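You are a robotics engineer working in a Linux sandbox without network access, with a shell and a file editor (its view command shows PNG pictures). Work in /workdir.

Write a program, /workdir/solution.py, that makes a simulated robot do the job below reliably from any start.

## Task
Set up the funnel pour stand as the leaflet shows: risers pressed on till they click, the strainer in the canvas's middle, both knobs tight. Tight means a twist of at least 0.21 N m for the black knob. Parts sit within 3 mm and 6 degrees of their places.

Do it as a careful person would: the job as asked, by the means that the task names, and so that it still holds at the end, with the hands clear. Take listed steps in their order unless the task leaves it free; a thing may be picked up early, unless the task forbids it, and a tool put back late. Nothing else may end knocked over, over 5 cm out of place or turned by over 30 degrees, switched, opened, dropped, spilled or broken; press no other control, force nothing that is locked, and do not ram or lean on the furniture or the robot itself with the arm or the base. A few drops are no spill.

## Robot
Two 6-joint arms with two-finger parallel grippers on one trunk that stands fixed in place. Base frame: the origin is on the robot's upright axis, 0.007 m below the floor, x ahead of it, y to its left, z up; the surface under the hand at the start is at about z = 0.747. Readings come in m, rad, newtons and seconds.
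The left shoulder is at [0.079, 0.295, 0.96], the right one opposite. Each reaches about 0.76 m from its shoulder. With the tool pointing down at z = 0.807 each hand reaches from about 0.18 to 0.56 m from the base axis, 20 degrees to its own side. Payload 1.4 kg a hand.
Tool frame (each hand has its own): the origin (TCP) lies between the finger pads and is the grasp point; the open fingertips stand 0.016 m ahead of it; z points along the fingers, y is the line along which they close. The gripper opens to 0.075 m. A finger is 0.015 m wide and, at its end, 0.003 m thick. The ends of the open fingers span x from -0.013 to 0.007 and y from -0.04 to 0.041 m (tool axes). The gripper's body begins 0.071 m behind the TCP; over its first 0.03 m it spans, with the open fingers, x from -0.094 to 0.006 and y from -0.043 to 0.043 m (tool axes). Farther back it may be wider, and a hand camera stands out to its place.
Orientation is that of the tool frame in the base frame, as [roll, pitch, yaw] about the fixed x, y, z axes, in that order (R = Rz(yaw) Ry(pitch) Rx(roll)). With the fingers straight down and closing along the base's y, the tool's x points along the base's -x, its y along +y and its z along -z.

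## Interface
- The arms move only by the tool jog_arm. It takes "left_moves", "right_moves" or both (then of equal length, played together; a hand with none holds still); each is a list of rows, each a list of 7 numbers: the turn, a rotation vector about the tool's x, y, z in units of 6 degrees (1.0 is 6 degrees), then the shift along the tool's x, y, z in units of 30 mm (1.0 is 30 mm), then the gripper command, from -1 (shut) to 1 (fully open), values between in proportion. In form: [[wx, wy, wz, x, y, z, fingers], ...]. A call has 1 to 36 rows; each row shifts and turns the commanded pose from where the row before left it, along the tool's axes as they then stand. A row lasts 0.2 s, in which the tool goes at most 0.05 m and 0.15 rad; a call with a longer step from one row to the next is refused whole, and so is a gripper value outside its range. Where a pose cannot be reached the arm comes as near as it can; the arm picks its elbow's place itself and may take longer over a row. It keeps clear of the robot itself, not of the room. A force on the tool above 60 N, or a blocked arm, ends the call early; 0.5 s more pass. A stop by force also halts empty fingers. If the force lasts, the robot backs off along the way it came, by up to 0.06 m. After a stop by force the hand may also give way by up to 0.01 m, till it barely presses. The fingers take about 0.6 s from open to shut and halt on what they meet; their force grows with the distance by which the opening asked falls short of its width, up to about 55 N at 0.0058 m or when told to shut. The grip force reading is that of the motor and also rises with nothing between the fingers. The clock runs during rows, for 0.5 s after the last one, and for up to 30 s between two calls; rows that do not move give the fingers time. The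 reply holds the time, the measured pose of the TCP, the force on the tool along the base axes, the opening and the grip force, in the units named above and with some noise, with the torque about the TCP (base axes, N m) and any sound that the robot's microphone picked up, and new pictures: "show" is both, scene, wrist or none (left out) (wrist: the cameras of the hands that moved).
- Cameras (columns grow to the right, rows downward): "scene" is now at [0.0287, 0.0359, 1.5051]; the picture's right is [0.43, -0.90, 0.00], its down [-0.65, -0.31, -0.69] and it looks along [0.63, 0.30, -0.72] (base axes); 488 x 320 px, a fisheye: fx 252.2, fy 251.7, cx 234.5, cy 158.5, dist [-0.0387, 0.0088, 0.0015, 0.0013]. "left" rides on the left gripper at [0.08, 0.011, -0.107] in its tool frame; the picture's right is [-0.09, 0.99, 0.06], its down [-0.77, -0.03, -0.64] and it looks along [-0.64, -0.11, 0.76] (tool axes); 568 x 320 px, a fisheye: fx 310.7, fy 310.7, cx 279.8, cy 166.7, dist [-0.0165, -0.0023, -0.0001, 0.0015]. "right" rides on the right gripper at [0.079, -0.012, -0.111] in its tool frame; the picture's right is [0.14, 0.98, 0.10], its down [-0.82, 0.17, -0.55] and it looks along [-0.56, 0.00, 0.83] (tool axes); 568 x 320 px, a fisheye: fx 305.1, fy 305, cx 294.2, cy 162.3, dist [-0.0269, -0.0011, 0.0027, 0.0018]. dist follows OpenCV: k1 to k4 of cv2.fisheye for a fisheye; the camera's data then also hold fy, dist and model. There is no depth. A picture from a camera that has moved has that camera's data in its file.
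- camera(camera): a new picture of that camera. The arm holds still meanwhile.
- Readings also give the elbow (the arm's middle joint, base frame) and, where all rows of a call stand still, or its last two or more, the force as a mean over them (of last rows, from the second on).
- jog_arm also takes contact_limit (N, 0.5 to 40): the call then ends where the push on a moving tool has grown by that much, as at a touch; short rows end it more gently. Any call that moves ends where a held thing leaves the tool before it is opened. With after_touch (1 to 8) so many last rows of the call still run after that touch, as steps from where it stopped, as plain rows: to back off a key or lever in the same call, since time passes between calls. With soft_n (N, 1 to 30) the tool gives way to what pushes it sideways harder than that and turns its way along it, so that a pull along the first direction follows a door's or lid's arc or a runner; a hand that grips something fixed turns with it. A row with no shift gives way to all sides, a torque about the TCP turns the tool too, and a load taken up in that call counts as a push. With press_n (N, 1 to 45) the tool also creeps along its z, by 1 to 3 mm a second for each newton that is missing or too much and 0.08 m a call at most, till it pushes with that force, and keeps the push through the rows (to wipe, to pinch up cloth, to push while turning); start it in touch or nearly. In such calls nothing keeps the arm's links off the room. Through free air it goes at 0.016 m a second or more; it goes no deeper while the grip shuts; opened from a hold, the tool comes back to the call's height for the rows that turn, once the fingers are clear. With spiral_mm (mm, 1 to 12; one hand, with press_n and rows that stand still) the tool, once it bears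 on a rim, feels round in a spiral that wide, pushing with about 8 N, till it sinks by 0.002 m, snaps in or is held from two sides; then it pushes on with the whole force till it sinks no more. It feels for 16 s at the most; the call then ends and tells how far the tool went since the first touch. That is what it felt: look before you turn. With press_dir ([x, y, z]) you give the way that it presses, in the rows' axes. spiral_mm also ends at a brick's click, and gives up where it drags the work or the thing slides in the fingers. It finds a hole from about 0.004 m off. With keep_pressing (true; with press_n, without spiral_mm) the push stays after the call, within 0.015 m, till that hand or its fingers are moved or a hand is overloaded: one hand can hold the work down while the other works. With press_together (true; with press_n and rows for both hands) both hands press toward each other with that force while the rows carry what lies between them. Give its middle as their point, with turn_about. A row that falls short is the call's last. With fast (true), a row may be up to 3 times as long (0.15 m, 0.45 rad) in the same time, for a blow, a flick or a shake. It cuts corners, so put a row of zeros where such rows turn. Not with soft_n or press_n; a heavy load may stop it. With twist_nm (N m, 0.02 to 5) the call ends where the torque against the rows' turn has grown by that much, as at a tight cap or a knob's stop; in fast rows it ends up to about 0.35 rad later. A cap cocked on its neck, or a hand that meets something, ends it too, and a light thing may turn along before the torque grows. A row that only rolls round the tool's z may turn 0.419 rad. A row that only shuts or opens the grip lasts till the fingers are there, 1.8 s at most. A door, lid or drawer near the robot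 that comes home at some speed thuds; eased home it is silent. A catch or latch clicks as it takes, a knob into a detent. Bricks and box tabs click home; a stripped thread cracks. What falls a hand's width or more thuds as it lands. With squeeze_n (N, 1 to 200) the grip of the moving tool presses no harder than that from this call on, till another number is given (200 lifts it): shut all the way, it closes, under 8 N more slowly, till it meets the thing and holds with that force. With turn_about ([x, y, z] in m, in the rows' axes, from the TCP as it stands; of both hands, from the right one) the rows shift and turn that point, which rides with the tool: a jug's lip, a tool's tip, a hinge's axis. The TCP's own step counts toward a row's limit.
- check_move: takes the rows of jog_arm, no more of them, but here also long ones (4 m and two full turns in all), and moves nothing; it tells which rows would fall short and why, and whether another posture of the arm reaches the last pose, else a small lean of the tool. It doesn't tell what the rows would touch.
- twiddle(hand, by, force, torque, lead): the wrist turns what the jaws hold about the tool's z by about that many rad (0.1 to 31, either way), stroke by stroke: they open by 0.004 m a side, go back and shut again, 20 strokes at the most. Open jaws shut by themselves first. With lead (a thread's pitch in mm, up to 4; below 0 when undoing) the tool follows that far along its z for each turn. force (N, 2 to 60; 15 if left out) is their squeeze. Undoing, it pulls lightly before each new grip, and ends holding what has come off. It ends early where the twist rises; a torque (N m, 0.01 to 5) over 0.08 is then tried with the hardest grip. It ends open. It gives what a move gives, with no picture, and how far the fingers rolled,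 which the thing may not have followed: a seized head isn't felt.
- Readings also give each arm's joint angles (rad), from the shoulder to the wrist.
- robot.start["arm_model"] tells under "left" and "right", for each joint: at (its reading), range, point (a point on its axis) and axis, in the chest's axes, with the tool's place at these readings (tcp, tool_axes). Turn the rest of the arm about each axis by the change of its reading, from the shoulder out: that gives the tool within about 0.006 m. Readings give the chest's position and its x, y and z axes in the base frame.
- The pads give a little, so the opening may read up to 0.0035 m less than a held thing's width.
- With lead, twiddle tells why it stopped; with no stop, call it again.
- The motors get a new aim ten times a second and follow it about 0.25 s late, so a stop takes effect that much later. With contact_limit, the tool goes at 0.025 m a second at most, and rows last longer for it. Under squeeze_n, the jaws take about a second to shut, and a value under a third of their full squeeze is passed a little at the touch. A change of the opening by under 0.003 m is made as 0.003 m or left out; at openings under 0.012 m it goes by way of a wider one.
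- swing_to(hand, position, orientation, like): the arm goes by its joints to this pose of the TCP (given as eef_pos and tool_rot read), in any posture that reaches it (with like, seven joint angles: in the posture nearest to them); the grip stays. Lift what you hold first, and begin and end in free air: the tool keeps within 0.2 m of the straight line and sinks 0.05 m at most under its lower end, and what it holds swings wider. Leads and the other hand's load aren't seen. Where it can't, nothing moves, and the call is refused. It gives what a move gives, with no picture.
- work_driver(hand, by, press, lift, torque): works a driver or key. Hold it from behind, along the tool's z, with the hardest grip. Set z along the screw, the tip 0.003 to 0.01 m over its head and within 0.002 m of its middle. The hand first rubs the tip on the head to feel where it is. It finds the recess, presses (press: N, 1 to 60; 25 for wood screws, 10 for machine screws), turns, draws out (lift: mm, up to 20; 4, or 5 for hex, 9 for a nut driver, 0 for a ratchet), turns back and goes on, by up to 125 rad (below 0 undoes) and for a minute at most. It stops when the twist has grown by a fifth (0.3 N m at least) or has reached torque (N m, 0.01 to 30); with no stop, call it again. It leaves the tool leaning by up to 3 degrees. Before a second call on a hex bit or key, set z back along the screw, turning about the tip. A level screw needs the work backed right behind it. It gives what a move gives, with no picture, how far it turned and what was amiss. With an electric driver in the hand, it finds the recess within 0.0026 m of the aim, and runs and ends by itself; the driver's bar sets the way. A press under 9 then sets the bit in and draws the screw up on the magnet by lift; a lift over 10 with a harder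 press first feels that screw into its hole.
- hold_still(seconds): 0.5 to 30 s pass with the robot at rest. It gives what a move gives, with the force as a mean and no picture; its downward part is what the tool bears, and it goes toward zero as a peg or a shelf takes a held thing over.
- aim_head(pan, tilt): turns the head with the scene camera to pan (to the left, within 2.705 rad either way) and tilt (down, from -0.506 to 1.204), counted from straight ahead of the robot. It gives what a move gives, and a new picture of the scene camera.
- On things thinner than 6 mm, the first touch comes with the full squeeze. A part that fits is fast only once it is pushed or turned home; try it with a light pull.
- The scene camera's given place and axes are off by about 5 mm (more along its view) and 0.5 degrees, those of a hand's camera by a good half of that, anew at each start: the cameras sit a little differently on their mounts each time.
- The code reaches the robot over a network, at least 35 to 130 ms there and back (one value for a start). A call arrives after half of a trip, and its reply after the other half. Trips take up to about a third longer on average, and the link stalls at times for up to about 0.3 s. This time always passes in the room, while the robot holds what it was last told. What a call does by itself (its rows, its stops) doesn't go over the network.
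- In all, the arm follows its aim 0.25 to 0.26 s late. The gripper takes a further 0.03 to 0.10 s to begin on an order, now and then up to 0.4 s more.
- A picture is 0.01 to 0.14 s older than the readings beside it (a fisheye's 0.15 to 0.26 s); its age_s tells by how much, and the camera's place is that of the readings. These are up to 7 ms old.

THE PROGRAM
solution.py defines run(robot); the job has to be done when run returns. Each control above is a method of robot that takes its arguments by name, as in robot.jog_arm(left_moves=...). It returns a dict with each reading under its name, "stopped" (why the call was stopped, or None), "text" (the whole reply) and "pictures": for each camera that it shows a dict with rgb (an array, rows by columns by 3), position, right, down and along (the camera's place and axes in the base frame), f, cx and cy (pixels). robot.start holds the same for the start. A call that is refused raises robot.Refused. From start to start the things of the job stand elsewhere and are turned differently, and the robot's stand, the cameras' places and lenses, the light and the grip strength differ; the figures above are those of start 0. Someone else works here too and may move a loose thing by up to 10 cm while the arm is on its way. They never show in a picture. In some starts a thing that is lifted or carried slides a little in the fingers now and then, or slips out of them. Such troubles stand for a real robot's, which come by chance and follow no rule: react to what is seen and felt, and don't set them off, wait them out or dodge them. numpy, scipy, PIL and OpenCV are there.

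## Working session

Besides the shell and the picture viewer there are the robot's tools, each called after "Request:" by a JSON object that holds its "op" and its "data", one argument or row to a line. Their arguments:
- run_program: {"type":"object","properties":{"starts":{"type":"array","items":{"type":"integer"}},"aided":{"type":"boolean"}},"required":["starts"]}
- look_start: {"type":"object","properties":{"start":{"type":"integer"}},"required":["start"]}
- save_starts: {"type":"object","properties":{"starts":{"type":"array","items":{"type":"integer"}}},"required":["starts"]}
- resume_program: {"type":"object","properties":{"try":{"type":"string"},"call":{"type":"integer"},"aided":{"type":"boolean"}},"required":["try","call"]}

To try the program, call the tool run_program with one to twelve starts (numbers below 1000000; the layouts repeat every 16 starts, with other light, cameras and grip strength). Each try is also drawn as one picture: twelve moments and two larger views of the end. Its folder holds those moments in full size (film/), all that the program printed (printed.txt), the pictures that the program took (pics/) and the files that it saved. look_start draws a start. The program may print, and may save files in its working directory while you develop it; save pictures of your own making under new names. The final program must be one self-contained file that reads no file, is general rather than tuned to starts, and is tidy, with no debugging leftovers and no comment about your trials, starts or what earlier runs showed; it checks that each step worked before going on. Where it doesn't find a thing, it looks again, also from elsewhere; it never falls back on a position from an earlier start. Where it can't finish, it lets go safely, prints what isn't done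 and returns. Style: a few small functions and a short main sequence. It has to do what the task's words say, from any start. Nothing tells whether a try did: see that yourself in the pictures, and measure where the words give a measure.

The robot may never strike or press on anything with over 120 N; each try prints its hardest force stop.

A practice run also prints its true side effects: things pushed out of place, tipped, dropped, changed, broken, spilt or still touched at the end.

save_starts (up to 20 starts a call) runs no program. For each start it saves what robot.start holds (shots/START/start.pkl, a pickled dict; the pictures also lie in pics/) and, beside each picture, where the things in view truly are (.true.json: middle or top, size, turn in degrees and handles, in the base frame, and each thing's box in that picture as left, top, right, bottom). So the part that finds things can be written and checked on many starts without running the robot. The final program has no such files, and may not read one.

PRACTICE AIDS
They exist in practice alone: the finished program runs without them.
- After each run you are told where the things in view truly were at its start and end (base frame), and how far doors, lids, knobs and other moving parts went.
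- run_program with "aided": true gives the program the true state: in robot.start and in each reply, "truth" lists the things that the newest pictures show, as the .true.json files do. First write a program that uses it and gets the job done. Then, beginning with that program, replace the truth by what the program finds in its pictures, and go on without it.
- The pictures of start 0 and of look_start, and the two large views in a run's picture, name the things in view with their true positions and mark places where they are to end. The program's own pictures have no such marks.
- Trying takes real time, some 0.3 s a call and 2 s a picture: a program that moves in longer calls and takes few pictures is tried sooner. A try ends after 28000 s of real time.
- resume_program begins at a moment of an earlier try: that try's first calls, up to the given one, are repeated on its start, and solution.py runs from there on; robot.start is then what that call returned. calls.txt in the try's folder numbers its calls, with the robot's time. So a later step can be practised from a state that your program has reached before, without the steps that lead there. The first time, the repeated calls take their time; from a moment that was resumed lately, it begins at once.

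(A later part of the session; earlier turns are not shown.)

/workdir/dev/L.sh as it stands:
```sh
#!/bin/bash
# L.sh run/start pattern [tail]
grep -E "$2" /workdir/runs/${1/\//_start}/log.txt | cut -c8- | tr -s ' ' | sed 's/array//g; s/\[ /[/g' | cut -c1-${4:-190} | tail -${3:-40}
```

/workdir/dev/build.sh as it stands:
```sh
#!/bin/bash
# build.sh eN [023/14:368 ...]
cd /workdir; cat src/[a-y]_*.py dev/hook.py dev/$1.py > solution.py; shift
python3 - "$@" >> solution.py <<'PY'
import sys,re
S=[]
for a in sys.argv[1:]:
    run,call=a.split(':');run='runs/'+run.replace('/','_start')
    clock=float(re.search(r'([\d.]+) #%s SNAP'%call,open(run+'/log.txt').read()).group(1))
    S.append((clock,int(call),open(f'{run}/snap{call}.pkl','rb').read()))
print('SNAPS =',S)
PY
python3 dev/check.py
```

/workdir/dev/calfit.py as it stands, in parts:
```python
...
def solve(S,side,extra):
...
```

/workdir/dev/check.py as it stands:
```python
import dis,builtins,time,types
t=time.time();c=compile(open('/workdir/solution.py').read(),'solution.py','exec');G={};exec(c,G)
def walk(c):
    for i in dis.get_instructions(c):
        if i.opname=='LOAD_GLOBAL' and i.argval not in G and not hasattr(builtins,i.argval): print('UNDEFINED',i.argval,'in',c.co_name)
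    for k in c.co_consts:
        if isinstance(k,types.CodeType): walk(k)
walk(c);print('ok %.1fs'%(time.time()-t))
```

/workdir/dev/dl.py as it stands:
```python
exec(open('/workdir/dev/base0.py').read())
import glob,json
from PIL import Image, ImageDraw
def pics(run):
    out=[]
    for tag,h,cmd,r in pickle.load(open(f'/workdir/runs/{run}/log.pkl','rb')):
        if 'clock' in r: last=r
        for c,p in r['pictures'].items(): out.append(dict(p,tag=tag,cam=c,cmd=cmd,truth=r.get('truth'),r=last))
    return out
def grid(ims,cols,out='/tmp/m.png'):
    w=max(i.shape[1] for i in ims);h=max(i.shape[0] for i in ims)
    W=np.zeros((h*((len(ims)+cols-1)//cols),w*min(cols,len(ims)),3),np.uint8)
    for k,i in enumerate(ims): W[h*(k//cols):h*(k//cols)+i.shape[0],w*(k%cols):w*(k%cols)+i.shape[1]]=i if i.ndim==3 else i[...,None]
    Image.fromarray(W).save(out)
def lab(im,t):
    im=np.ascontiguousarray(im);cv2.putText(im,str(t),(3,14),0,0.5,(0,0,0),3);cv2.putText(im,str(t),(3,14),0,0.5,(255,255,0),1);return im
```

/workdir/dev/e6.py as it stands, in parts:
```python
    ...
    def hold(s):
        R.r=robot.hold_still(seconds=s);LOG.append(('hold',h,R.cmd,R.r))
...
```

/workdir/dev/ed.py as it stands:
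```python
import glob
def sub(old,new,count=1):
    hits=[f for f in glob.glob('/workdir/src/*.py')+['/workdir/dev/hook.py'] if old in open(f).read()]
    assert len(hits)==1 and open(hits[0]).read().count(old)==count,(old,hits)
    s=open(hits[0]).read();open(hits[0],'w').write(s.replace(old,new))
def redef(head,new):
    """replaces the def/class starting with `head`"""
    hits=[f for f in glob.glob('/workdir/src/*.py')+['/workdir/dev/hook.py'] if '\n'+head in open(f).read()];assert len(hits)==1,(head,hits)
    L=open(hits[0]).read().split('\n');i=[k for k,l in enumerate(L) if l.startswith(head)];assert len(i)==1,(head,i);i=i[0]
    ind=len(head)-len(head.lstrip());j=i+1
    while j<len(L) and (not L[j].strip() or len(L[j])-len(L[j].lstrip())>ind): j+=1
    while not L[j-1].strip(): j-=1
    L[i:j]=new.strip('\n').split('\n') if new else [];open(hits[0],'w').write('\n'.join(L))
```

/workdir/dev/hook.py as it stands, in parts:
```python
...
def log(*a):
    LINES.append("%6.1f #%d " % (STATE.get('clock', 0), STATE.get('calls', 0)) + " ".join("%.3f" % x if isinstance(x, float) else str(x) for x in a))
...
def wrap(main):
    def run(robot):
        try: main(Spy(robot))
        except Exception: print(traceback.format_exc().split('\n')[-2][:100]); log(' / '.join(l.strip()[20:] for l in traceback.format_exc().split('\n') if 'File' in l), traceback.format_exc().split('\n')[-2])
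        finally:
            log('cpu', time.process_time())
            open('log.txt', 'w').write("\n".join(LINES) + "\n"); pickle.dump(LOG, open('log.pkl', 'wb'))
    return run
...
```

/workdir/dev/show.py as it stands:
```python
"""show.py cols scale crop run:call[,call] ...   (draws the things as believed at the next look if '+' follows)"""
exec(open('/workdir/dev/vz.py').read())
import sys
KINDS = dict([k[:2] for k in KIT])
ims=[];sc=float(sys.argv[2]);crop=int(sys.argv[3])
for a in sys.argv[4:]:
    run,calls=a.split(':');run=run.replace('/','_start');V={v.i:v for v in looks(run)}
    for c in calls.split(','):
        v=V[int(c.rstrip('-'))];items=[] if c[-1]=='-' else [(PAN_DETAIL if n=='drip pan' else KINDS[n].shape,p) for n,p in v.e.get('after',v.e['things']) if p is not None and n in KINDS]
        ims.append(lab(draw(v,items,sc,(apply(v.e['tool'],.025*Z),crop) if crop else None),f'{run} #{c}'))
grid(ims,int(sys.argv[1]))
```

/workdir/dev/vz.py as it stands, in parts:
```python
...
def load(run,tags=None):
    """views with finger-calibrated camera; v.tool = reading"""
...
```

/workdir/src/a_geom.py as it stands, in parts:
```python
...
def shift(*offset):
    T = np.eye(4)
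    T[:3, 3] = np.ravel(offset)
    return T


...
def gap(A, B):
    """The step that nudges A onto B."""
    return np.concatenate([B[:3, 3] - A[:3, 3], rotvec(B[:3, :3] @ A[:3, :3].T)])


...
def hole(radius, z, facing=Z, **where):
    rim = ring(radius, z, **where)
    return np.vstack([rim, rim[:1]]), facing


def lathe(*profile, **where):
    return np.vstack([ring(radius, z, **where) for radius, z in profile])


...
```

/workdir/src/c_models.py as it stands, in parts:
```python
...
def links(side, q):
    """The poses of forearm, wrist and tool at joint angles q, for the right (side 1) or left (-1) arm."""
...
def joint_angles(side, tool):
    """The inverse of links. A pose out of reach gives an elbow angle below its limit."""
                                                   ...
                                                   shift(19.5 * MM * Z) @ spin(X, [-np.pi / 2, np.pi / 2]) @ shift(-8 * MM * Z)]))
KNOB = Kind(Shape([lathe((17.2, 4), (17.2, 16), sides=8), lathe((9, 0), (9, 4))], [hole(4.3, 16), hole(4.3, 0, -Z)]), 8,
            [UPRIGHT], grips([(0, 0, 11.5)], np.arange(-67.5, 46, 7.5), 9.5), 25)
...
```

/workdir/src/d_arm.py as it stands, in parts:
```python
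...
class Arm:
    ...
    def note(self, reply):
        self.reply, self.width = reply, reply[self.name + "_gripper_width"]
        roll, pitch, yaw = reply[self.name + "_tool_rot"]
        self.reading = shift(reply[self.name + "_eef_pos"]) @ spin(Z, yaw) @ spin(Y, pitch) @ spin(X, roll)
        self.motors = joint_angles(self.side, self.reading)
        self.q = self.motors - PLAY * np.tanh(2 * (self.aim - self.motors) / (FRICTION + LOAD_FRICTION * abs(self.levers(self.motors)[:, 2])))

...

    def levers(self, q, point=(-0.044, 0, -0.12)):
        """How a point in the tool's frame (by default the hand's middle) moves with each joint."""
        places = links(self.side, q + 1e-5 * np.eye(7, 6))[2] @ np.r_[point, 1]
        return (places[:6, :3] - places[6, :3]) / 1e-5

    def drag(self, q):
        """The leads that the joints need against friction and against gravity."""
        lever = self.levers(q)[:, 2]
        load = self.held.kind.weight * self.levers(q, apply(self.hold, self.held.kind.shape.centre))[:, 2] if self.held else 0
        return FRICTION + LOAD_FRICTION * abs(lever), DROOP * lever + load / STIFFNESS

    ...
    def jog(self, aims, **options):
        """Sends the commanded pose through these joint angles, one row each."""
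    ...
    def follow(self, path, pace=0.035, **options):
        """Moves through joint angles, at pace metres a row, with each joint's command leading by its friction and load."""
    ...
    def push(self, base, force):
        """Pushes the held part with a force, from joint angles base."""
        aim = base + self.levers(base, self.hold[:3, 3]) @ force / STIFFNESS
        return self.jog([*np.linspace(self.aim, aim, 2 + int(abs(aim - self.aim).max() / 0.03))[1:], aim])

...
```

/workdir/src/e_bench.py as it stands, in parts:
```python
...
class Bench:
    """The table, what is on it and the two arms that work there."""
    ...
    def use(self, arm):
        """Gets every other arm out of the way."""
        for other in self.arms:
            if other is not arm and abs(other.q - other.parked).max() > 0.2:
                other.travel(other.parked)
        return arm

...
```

View /tmp/m.png

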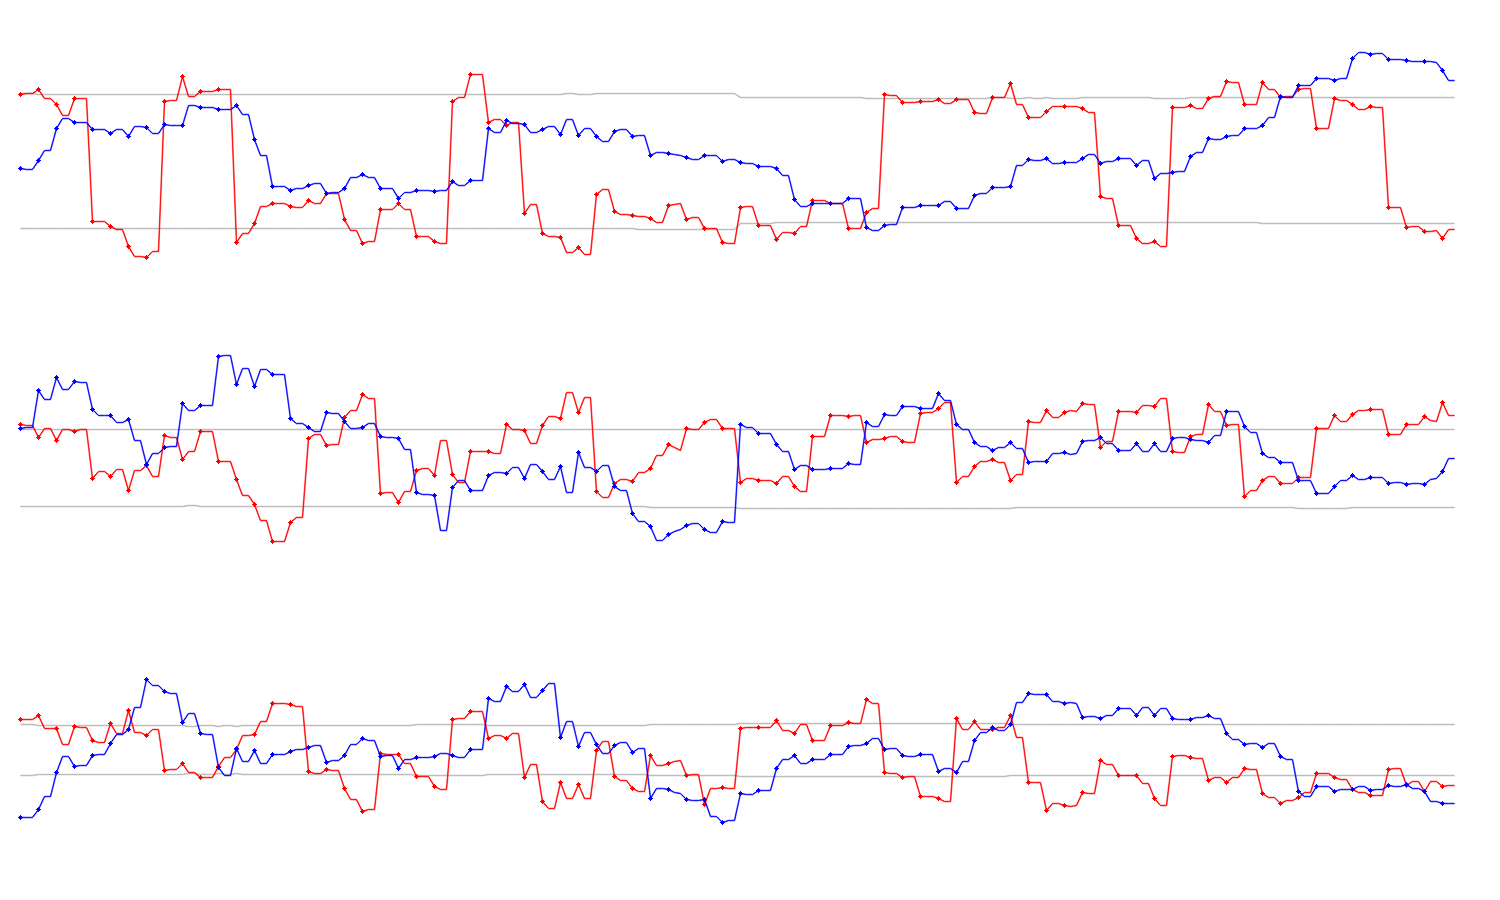

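```bash
cd /workdir && cat > /tmp/p.py <<'E'
exec(open('/workdir/dev/vz.py').read())
np.set_printoptions(precision=1,suppress=True,linewidth=200)
run='029_start12'
D=pickle.load(open(f'/workdir/runs/{run}/steps.pkl','rb'));L=pickle.load(open(f'/workdir/runs/{run}/log.pkl','rb'))[-360:]
J=np.array([np.delete(e['r']['right_joint angles'],2) for e in L]);A,M=[np.array([d[k] for d in D]) for k in (2,3)]
for b in range(3): print((J-M)[b*120:b*120+120].mean(0)*1e3,(J-M)[b*120:b*120+120].std(0)*1e3)
for i in range(180,194): print(D[i][1],A[i,1:4]*1e3,M[i,1:4]*1e3,J[i,1:4]*1e3,L[i]['r']['right_eef_pos'],L[i]['r']['right_tool_rot'],L[i]['r']['left_eef_pos'],L[i]['r']['left_joint angles'][:4])
E
python3 /tmp/p.py
```

```text
[  0.2  -4.3   7.4  -3.7  10.  -17.3] [  4.7  32.5  57.7  25.8  73.9 138.3]
[ 0.1 -3.4  5.1  0.3  2.8  0. ] [ 2.6 44.  56.6  3.5 29.8  2.4]
[ 0.2  0.  -0.1  0.1  0.   0.3] [0.8 0.9 1.  1.  0.7 0.8]
0 [ 530.  1283.6 1124.9] [ 548.6 1282.6 1129.2] [ 550. 1279. 1131.] [0.4698, -0.3597, 0.946] [2.827, 0.098, 2.583] [0.1615, 0.5414, 1.0045] [-1.161, 0.115, 0.0, 1.602]
1 [ 530.  1283.6 1124.9] [ 549.4 1280.1 1130.6] [ 550. 1279. 1131.] [0.4698, -0.3597, 0.946] [2.827, 0.098, 2.583] [0.1615, 0.5414, 1.0045] [-1.161, 0.115, 0.0, 1.602]
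2 [ 530.  1283.6 1124.9] [ 549.4 1280.1 1130.6] [ 550. 1279. 1133.] [0.4698, -0.3599, 0.9464] [2.826, 0.096, 2.58] [0.1615, 0.5414, 1.0045] [-1.161, 0.115, 0.0, 1.602]
0 [ 520.1 1292.6 1123.4] [ 550.4 1277.3 1133.5] [ 550. 1279. 1133.] [0.4698, -0.3599, 0.9464] [2.826, 0.096, 2.58] [0.1615, 0.5414, 1.0045] [-1.161, 0.115, 0.0, 1.602]
1 [ 520.1 1292.6 1123.4] [ 550.4 1277.3 1133.5] [ 550. 1279. 1133.] [0.4698, -0.3599, 0.9464] [2.826, 0.096, 2.58] [0.1615, 0.5414, 1.0045] [-1.161, 0.115, 0.0, 1.602]
2 [ 520.1 1292.6 1123.4] [ 550.4 1277.3 1133.5] [ 550. 1278. 1133.] [0.47, -0.3593, 0.947] [2.82, 0.096, 2.577] [0.1615, 0.5414, 1.0045] [-1.161, 0.115, 0.0, 1.602]
0 [ 512.6 1294.9 1120.4] [ 548.  1280.1 1130.7] [ 550. 1278. 1133.] [0.47, -0.3592, 0.9471] [2.82, 0.094, 2.577] [0.1615, 0.5414, 1.0045] [-1.161, 0.115, 0.0, 1.602]
1 [ 512.6 1294.9 1120.4] [ 549.8 1277.  1133.9] [ 550. 1278. 1133.] [0.47, -0.3592, 0.9471] [2.82, 0.094, 2.577] [0.1615, 0.5414, 1.0045] [-1.161, 0.115, 0.0, 1.602]
2 [ 512.6 1294.9 1120.4] [ 549.8 1277.  1133.9] [ 545. 1278. 1133.] [0.4704, -0.3594, 0.9495] [2.813, 0.096, 2.562] [0.1615, 0.5414, 1.0045] [-1.161, 0.115, 0.0, 1.602]
0 [ 506.1 1297.5 1111.1] [ 542.8 1280.  1130.4] [ 545. 1278. 1133.] [0.4705, -0.3593, 0.9496] [2.813, 0.094, 2.561] [0.1615, 0.5414, 1.0045] [-1.161, 0.115, 0.0, 1.602]
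1 [ 506.1 1297.5 1111.1] [ 544.7 1276.8 1133.3] [ 545. 1278. 1133.] [0.4705, -0.3593, 0.9496] [2.813, 0.094, 2.561] [0.1615, 0.5414, 1.0045] [-1.161, 0.115, 0.0, 1.602]
2 [ 506.1 1297.5 1111.1] [ 544.7 1276.8 1133.3] [ 546. 1281. 1129.] [0.4702, -0.3592, 0.948] [2.815, 0.093, 2.562] [0.1615, 0.5414, 1.0045] [-1.161, 0.115, 0.0, 1.602]
0 [ 562.  1281.3 1126.7] [ 545.2 1282.  1129.3] [ 546. 1281. 1129.] [0.4702, -0.3592, 0.9479] [2.815, 0.093, 2.562] [0.1615, 0.5414, 1.0045] [-1.161, 0.115, 0.0, 1.602]
1 [ 562.  1281.3 1126.7] [ 545.2 1282.3 1128.9] [ 546. 1281. 1129.] [0.4702, -0.3592, 0.9479] [2.815, 0.093, 2.562] [0.1615, 0.5414, 1.0045] [-1.161, 0.115, 0.0, 1.602]
```

```bash
cd /workdir && python3 - <<'E'
exec(open('/workdir/dev/ed.py').read())
sub('''        self.motors = joint_angles(self.side, self.reading)
''','''        coarse = np.delete(reply[self.name + "_joint angles"], 2)
        slope = self.levers(coarse, (0, 0, 0)) * FINENESS
        self.motors = coarse + np.linalg.solve(slope @ slope.T + np.eye(6), slope @ (gap(links(self.side, coarse)[2], self.reading) * FINENESS))
''')
redef('    def levers(','''
    def levers(self, q, point=(-0.044, 0, -0.12)):
        """How a point in the tool's frame (by default the hand's middle) shifts and turns with each joint."""
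        *moved, still = links(self.side, q + 1e-5 * np.eye(7, 6))[2] @ shift(point)
        return np.array([gap(still, pose) for pose in moved]) / 1e-5
''')
sub("self.levers(base, self.hold[:3, 3]) @ force","self.levers(base, self.hold[:3, 3])[:, :3] @ force")
sub("RAISE = ","FINENESS = np.array([10, 10, 10, 1, 1, 1])  # of the tool's readings, against those of the joints\nRAISE = ")
sub("lathe((17.2, 4), (17.2, 16), sides=8)","lathe((16.2, 4), (16.2, 16), sides=8)")
sub("[hole(4.3, 16), hole(4.3, 0, -Z)]","[hole(4.1, 16), hole(4.1, 0, -Z)]")
E
cat > dev/e17.py <<'E'
def main(robot):
    bench = Bench(robot); bench.use(None); arm = bench.arms[0]; D = []
    for p, q in enumerate(([-.3, .80, .88, 1.3, .69, 1.36], [-.3, .45, 1.4, 1.1, 1.3, .3], [-.3, -.1, 2.1, 1.1, 1.6, .3])):
        q = np.array(q); arm.follow([q])
        for j in (1, 2):
            for s in (1, -1):
                for size in np.arange(1.0, 2.7, .1):
                    f, g = arm.drag(arm.motors); m = arm.motors
                    arm.jog([m + g + s * size * f * np.eye(6)[j], m + g]); D.append((p, j, s, 'pulse', size, f[j], s * (arm.motors - m)[j]))
            for v in (.006, .012, .03):
                for k in range(6):
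                    s = (-1) ** k; f, g = arm.drag(arm.motors); m = arm.motors; d = .03 + .005 * k
                    arm.jog([m + g + s * (f + x) * np.eye(6)[j] for x in d - np.arange(0, d + v / 2, v)[::-1]]); D.append((p, j, s, 'ramp%.3f' % v, d, f[j], s * (arm.motors - m)[j] - d))
    pickle.dump(D, open('steps.pkl', 'wb'))
run = wrap(main)
E
dev/build.sh e17
```

```text
ok 0.5s
```

Request:
{"op": "run_program", "data": {
  "starts": [12],
  "aided": true
}}

```text
start 12: the program ran to its end; ended at 384 s after 317 calls; force stops 0; side effects: none; picture: runs/030_start12/film.png
truly, at the start (base frame, m): drip pan middle [0.555, -0.07, 0.765], turned -90.0 degrees; primed canvas middle [0.568, 0.187, 0.793], turned 110.0 degrees; pink strainer middle [0.723, -0.341, 0.76], turned -39.0 degrees; square post middle [0.401, 0.225, 0.758], turned 85.0 degrees; square post middle [0.463, 0.251, 0.758], turned 97.0 degrees; oak bridge middle [0.389, -0.007, 0.767], turned -98.0 degrees; purple funnel middle [0.498, -0.511, 0.781], turned 8.0 degrees; white funnel middle [0.307, -0.472, 0.781], turned 80.0 degrees; teal funnel middle [0.308, -0.154, 0.781], turned 167.0 degrees; yellow riser middle [0.311, -0.222, 0.763], turned -10.0 degrees; yellow riser middle [0.378, -0.285, 0.763], turned -85.0 degrees; yellow riser middle [0.474, -0.365, 0.763], turned -48.0 degrees; yellow riser middle [0.64, -0.519, 0.763], turned -57.0 degrees; black knob middle [0.466, -0.281, 0.756], turned -63.0 degrees; black knob middle [0.311, -0.371, 0.756], turned 144.0 degrees; wooden trestle middle [0.407, -0.005, 0.755], turned -86.0 degrees
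truly, at the end (base frame, m): drip pan middle [0.555, -0.07, 0.765], turned -90.0 degrees; primed canvas middle [0.568, 0.187, 0.793], turned 110.0 degrees; pink strainer middle [0.723, -0.341, 0.76], turned -39.0 degrees; square post middle [0.401, 0.225, 0.758], turned 85.0 degrees; square post middle [0.463, 0.251, 0.758], turned 97.0 degrees; oak bridge middle [0.389, -0.007, 0.767], turned -98.0 degrees; purple funnel middle [0.498, -0.511, 0.781], turned 8.0 degrees; white funnel middle [0.307, -0.472, 0.781], turned 80.0 degrees; teal funnel middle [0.308, -0.154, 0.781], turned 167.0 degrees; yellow riser middle [0.311, -0.222, 0.763], turned -10.0 degrees; yellow riser middle [0.378, -0.285, 0.763], turned -85.0 degrees; yellow riser middle [0.474, -0.365, 0.763], turned -48.0 degrees; yellow riser middle [0.64, -0.519, 0.763], turned -57.0 degrees; black knob middle [0.466, -0.281, 0.756], turned -63.0 degrees; black knob middle [0.311, -0.371, 0.756], turned 144.0 degrees; funnel stand middle [0.57, -0.376, 0.766], turned -79.0 degrees
```

```bash
cd /workdir && cat > /tmp/p.py <<'E'
import pickle,numpy as np,sys
D=pickle.load(open(f'/workdir/runs/{sys.argv[1]}/steps.pkl','rb'))
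for k in sorted({d[:3] for d in D}):
    R=[d for d in D if d[:3]==k]
    print(*k,'f%.0f'%(R[0][5]*1e3),' | '.join(' '.join('%.0f'%(d[6]*1e3) for d in R if d[3]==n) for n in sorted({d[3] for d in R})))
E
python3 /tmp/p.py 030_start12
```

```text
0 1 -1 f27 2 0 2 2 1 1 0 -1 2 1 5 5 8 20 26 23 23 | -3 -2 -5 | -5 -11 -2 | 10 6 9
0 1 1 f27 -1 1 0 1 -1 0 0 0 3 -1 5 6 -1 11 10 17 -0 | -14 -5 -10 | 2 -9 -10 | -5 -4 0
0 2 -1 f16 6 -0 0 6 -2 6 7 -1 -1 -2 0 7 19 12 8 14 15 | 3 13 7 | -4 10 11 | -19 2 13
0 2 1 f16 3 0 2 2 1 0 -3 -2 2 5 -2 2 -2 3 3 2 3 | 15 7 -9 | -12 6 -0 | 2 16 -9
1 1 -1 f24 0 0 -0 0 -0 -0 3 2 4 3 13 10 15 6 7 11 21 | -8 0 -5 | -6 -1 -3 | -10 -4 1
1 1 1 f24 2 -0 -0 0 -0 -0 -0 0 -0 0 0 0 1 2 4 5 11 | -7 -10 -5 | -8 1 -1 | 3 10 -1
1 2 -1 f16 5 -0 9 7 -1 9 -0 14 16 13 15 15 18 26 16 27 14 | 15 12 9 | 20 11 23 | 8 9 16
1 2 1 f16 2 -1 4 1 0 -0 0 1 3 -1 0 -0 0 5 0 -0 2 | -17 5 -7 | -14 -9 -15 | -16 8 11
2 1 -1 f16 -1 0 -0 -0 2 2 4 4 2 3 6 4 12 6 11 9 13 | 2 7 8 | 2 4 5 | 2 6 7
2 1 1 f16 1 -0 -0 0 0 0 0 3 -0 1 0 4 2 3 4 6 3 | -10 -4 -3 | -2 -0 -4 | -4 1 0
2 2 -1 f16 -0 1 4 0 3 2 9 6 8 9 15 8 13 16 18 13 9 | 14 4 8 | 13 19 12 | 18 6 10
2 2 1 f16 -0 0 0 -0 0 0 -0 -0 0 0 -0 0 0 -0 0 0 3 | -9 -8 -7 | -15 -8 -6 | -16 -4 -4
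```

```bash
cd /workdir && dev/L.sh 028/8 "#(16[3-9]|20[4-9]|21[0-3]|33[6-9]|34.) " 40 120; python3 dev/show.py 2 1.4 0 028/0:169,193 028/8:167,185,208,340
```

```text
#164 hold 0.566 [0.21 0. -0.14 -1.64 11.2 1.54]
#164 anchor 0.657 [2.95 -0.44 2.11 2.1 0.59 15.4 ]
#164 line [-3.12 1.14 45.57 4.62 -15.49 -17.18] TRUE [-3. 0.1 186. ] tilt 2 yaw -1
#167 hold 0.590 [0.03 0.04 -0. 0.24 -0.21 0. ]
#167 anchor 0.672 [-0.85 -0.71 0.75 0.9 0.84 -1.29]
#167 line [-0.46 0.64 21.36 -2.63 5.1 1.44] TRUE [-1.9 2.1 162. ] tilt 2 yaw 0
#205 hold 0.498 [-0.86 0.11 1.14 2.56 -7.86 -1.78]
#205 anchor 0.588 [-0.72 -0.01 1.81 9.41 -10.84 4.03]
#205 line [1.74 6.23 37.61 1.7 -1.61 3.99] TRUE [124.1 0.7 186. ] tilt 3 yaw 66
#208 hold 0.487 [-0.88 -0.07 1.24 -0.01 1.26 -1.56]
#208 anchor 0.555 [-1.82 0.33 -0.82 1.44 2.41 1.65]
#208 line [-0.17 0.77 14.09 -2.72 2.6 3.1 ] TRUE [130. -2.5 162. ] tilt 3 yaw 65
#213 on stud 1.003 TRUE [131.1 -0.6 150. ] tilt 4 yaw 65
#213 SNAP knob on stud
#337 hold 0.596 [-1.5 0.07 1.99 2.95 -17.47 -0.72]
#337 anchor 0.545 [15.63 7.08 5.24 3.33 -23.88 4.35]
#337 line [-17.69 -7.15 25.23 11.37 15.92 -1.57] TRUE [-114.7 -17. 170. ] tilt 3 yaw -0
#340 hold 0.583 [-0.89 0.13 1.3 3.09 -8.42 -0.16]
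#340 anchor 0.540 [0.66 3.94 -1.07 19.69 -5.56 8.66]
#340 line [-15.19 -10.09 17.81 -24.21 14.5 -9.38] TRUE [-110.6 -15.1 165. ] tilt 1 yaw 0
#343 hold 0.608 [-0.8 -0.04 1.05 -0.04 -5.12 1.36]
#343 anchor 0.527 [1.4 0.04 -0.39 0.62 -3.09 2.9 ]
#343 line [-18.94 -7.76 16.23 -8.01 35.25 -0.31] TRUE [-111.7 -19.1 163. ] tilt 2 yaw 0
#346 hold 0.620 [-0.71 0.04 1. 3.13 -7.53 -0.27]
#346 anchor 0.529 [-3.87 -3.56 -1.31 -18.59 5.27 -7.9 ]
#346 line [-11.85 -5.5 27.24 25.11 -10.25 8.1 ] TRUE [-112.5 -12.1 171. ] tilt 2 yaw 1
#349 hold 0.623 [-0.39 -0.02 0.54 1. -0.64 0.93]
#349 anchor 0.528 [2.12 3.16 1.26 15.13 -3.65 6.33]
#349 line [-14.87 -7.43 15.43 -22.77 5.85 -8.42] TRUE [-110.6 -15.1 163. ] tilt 0 yaw 0
```

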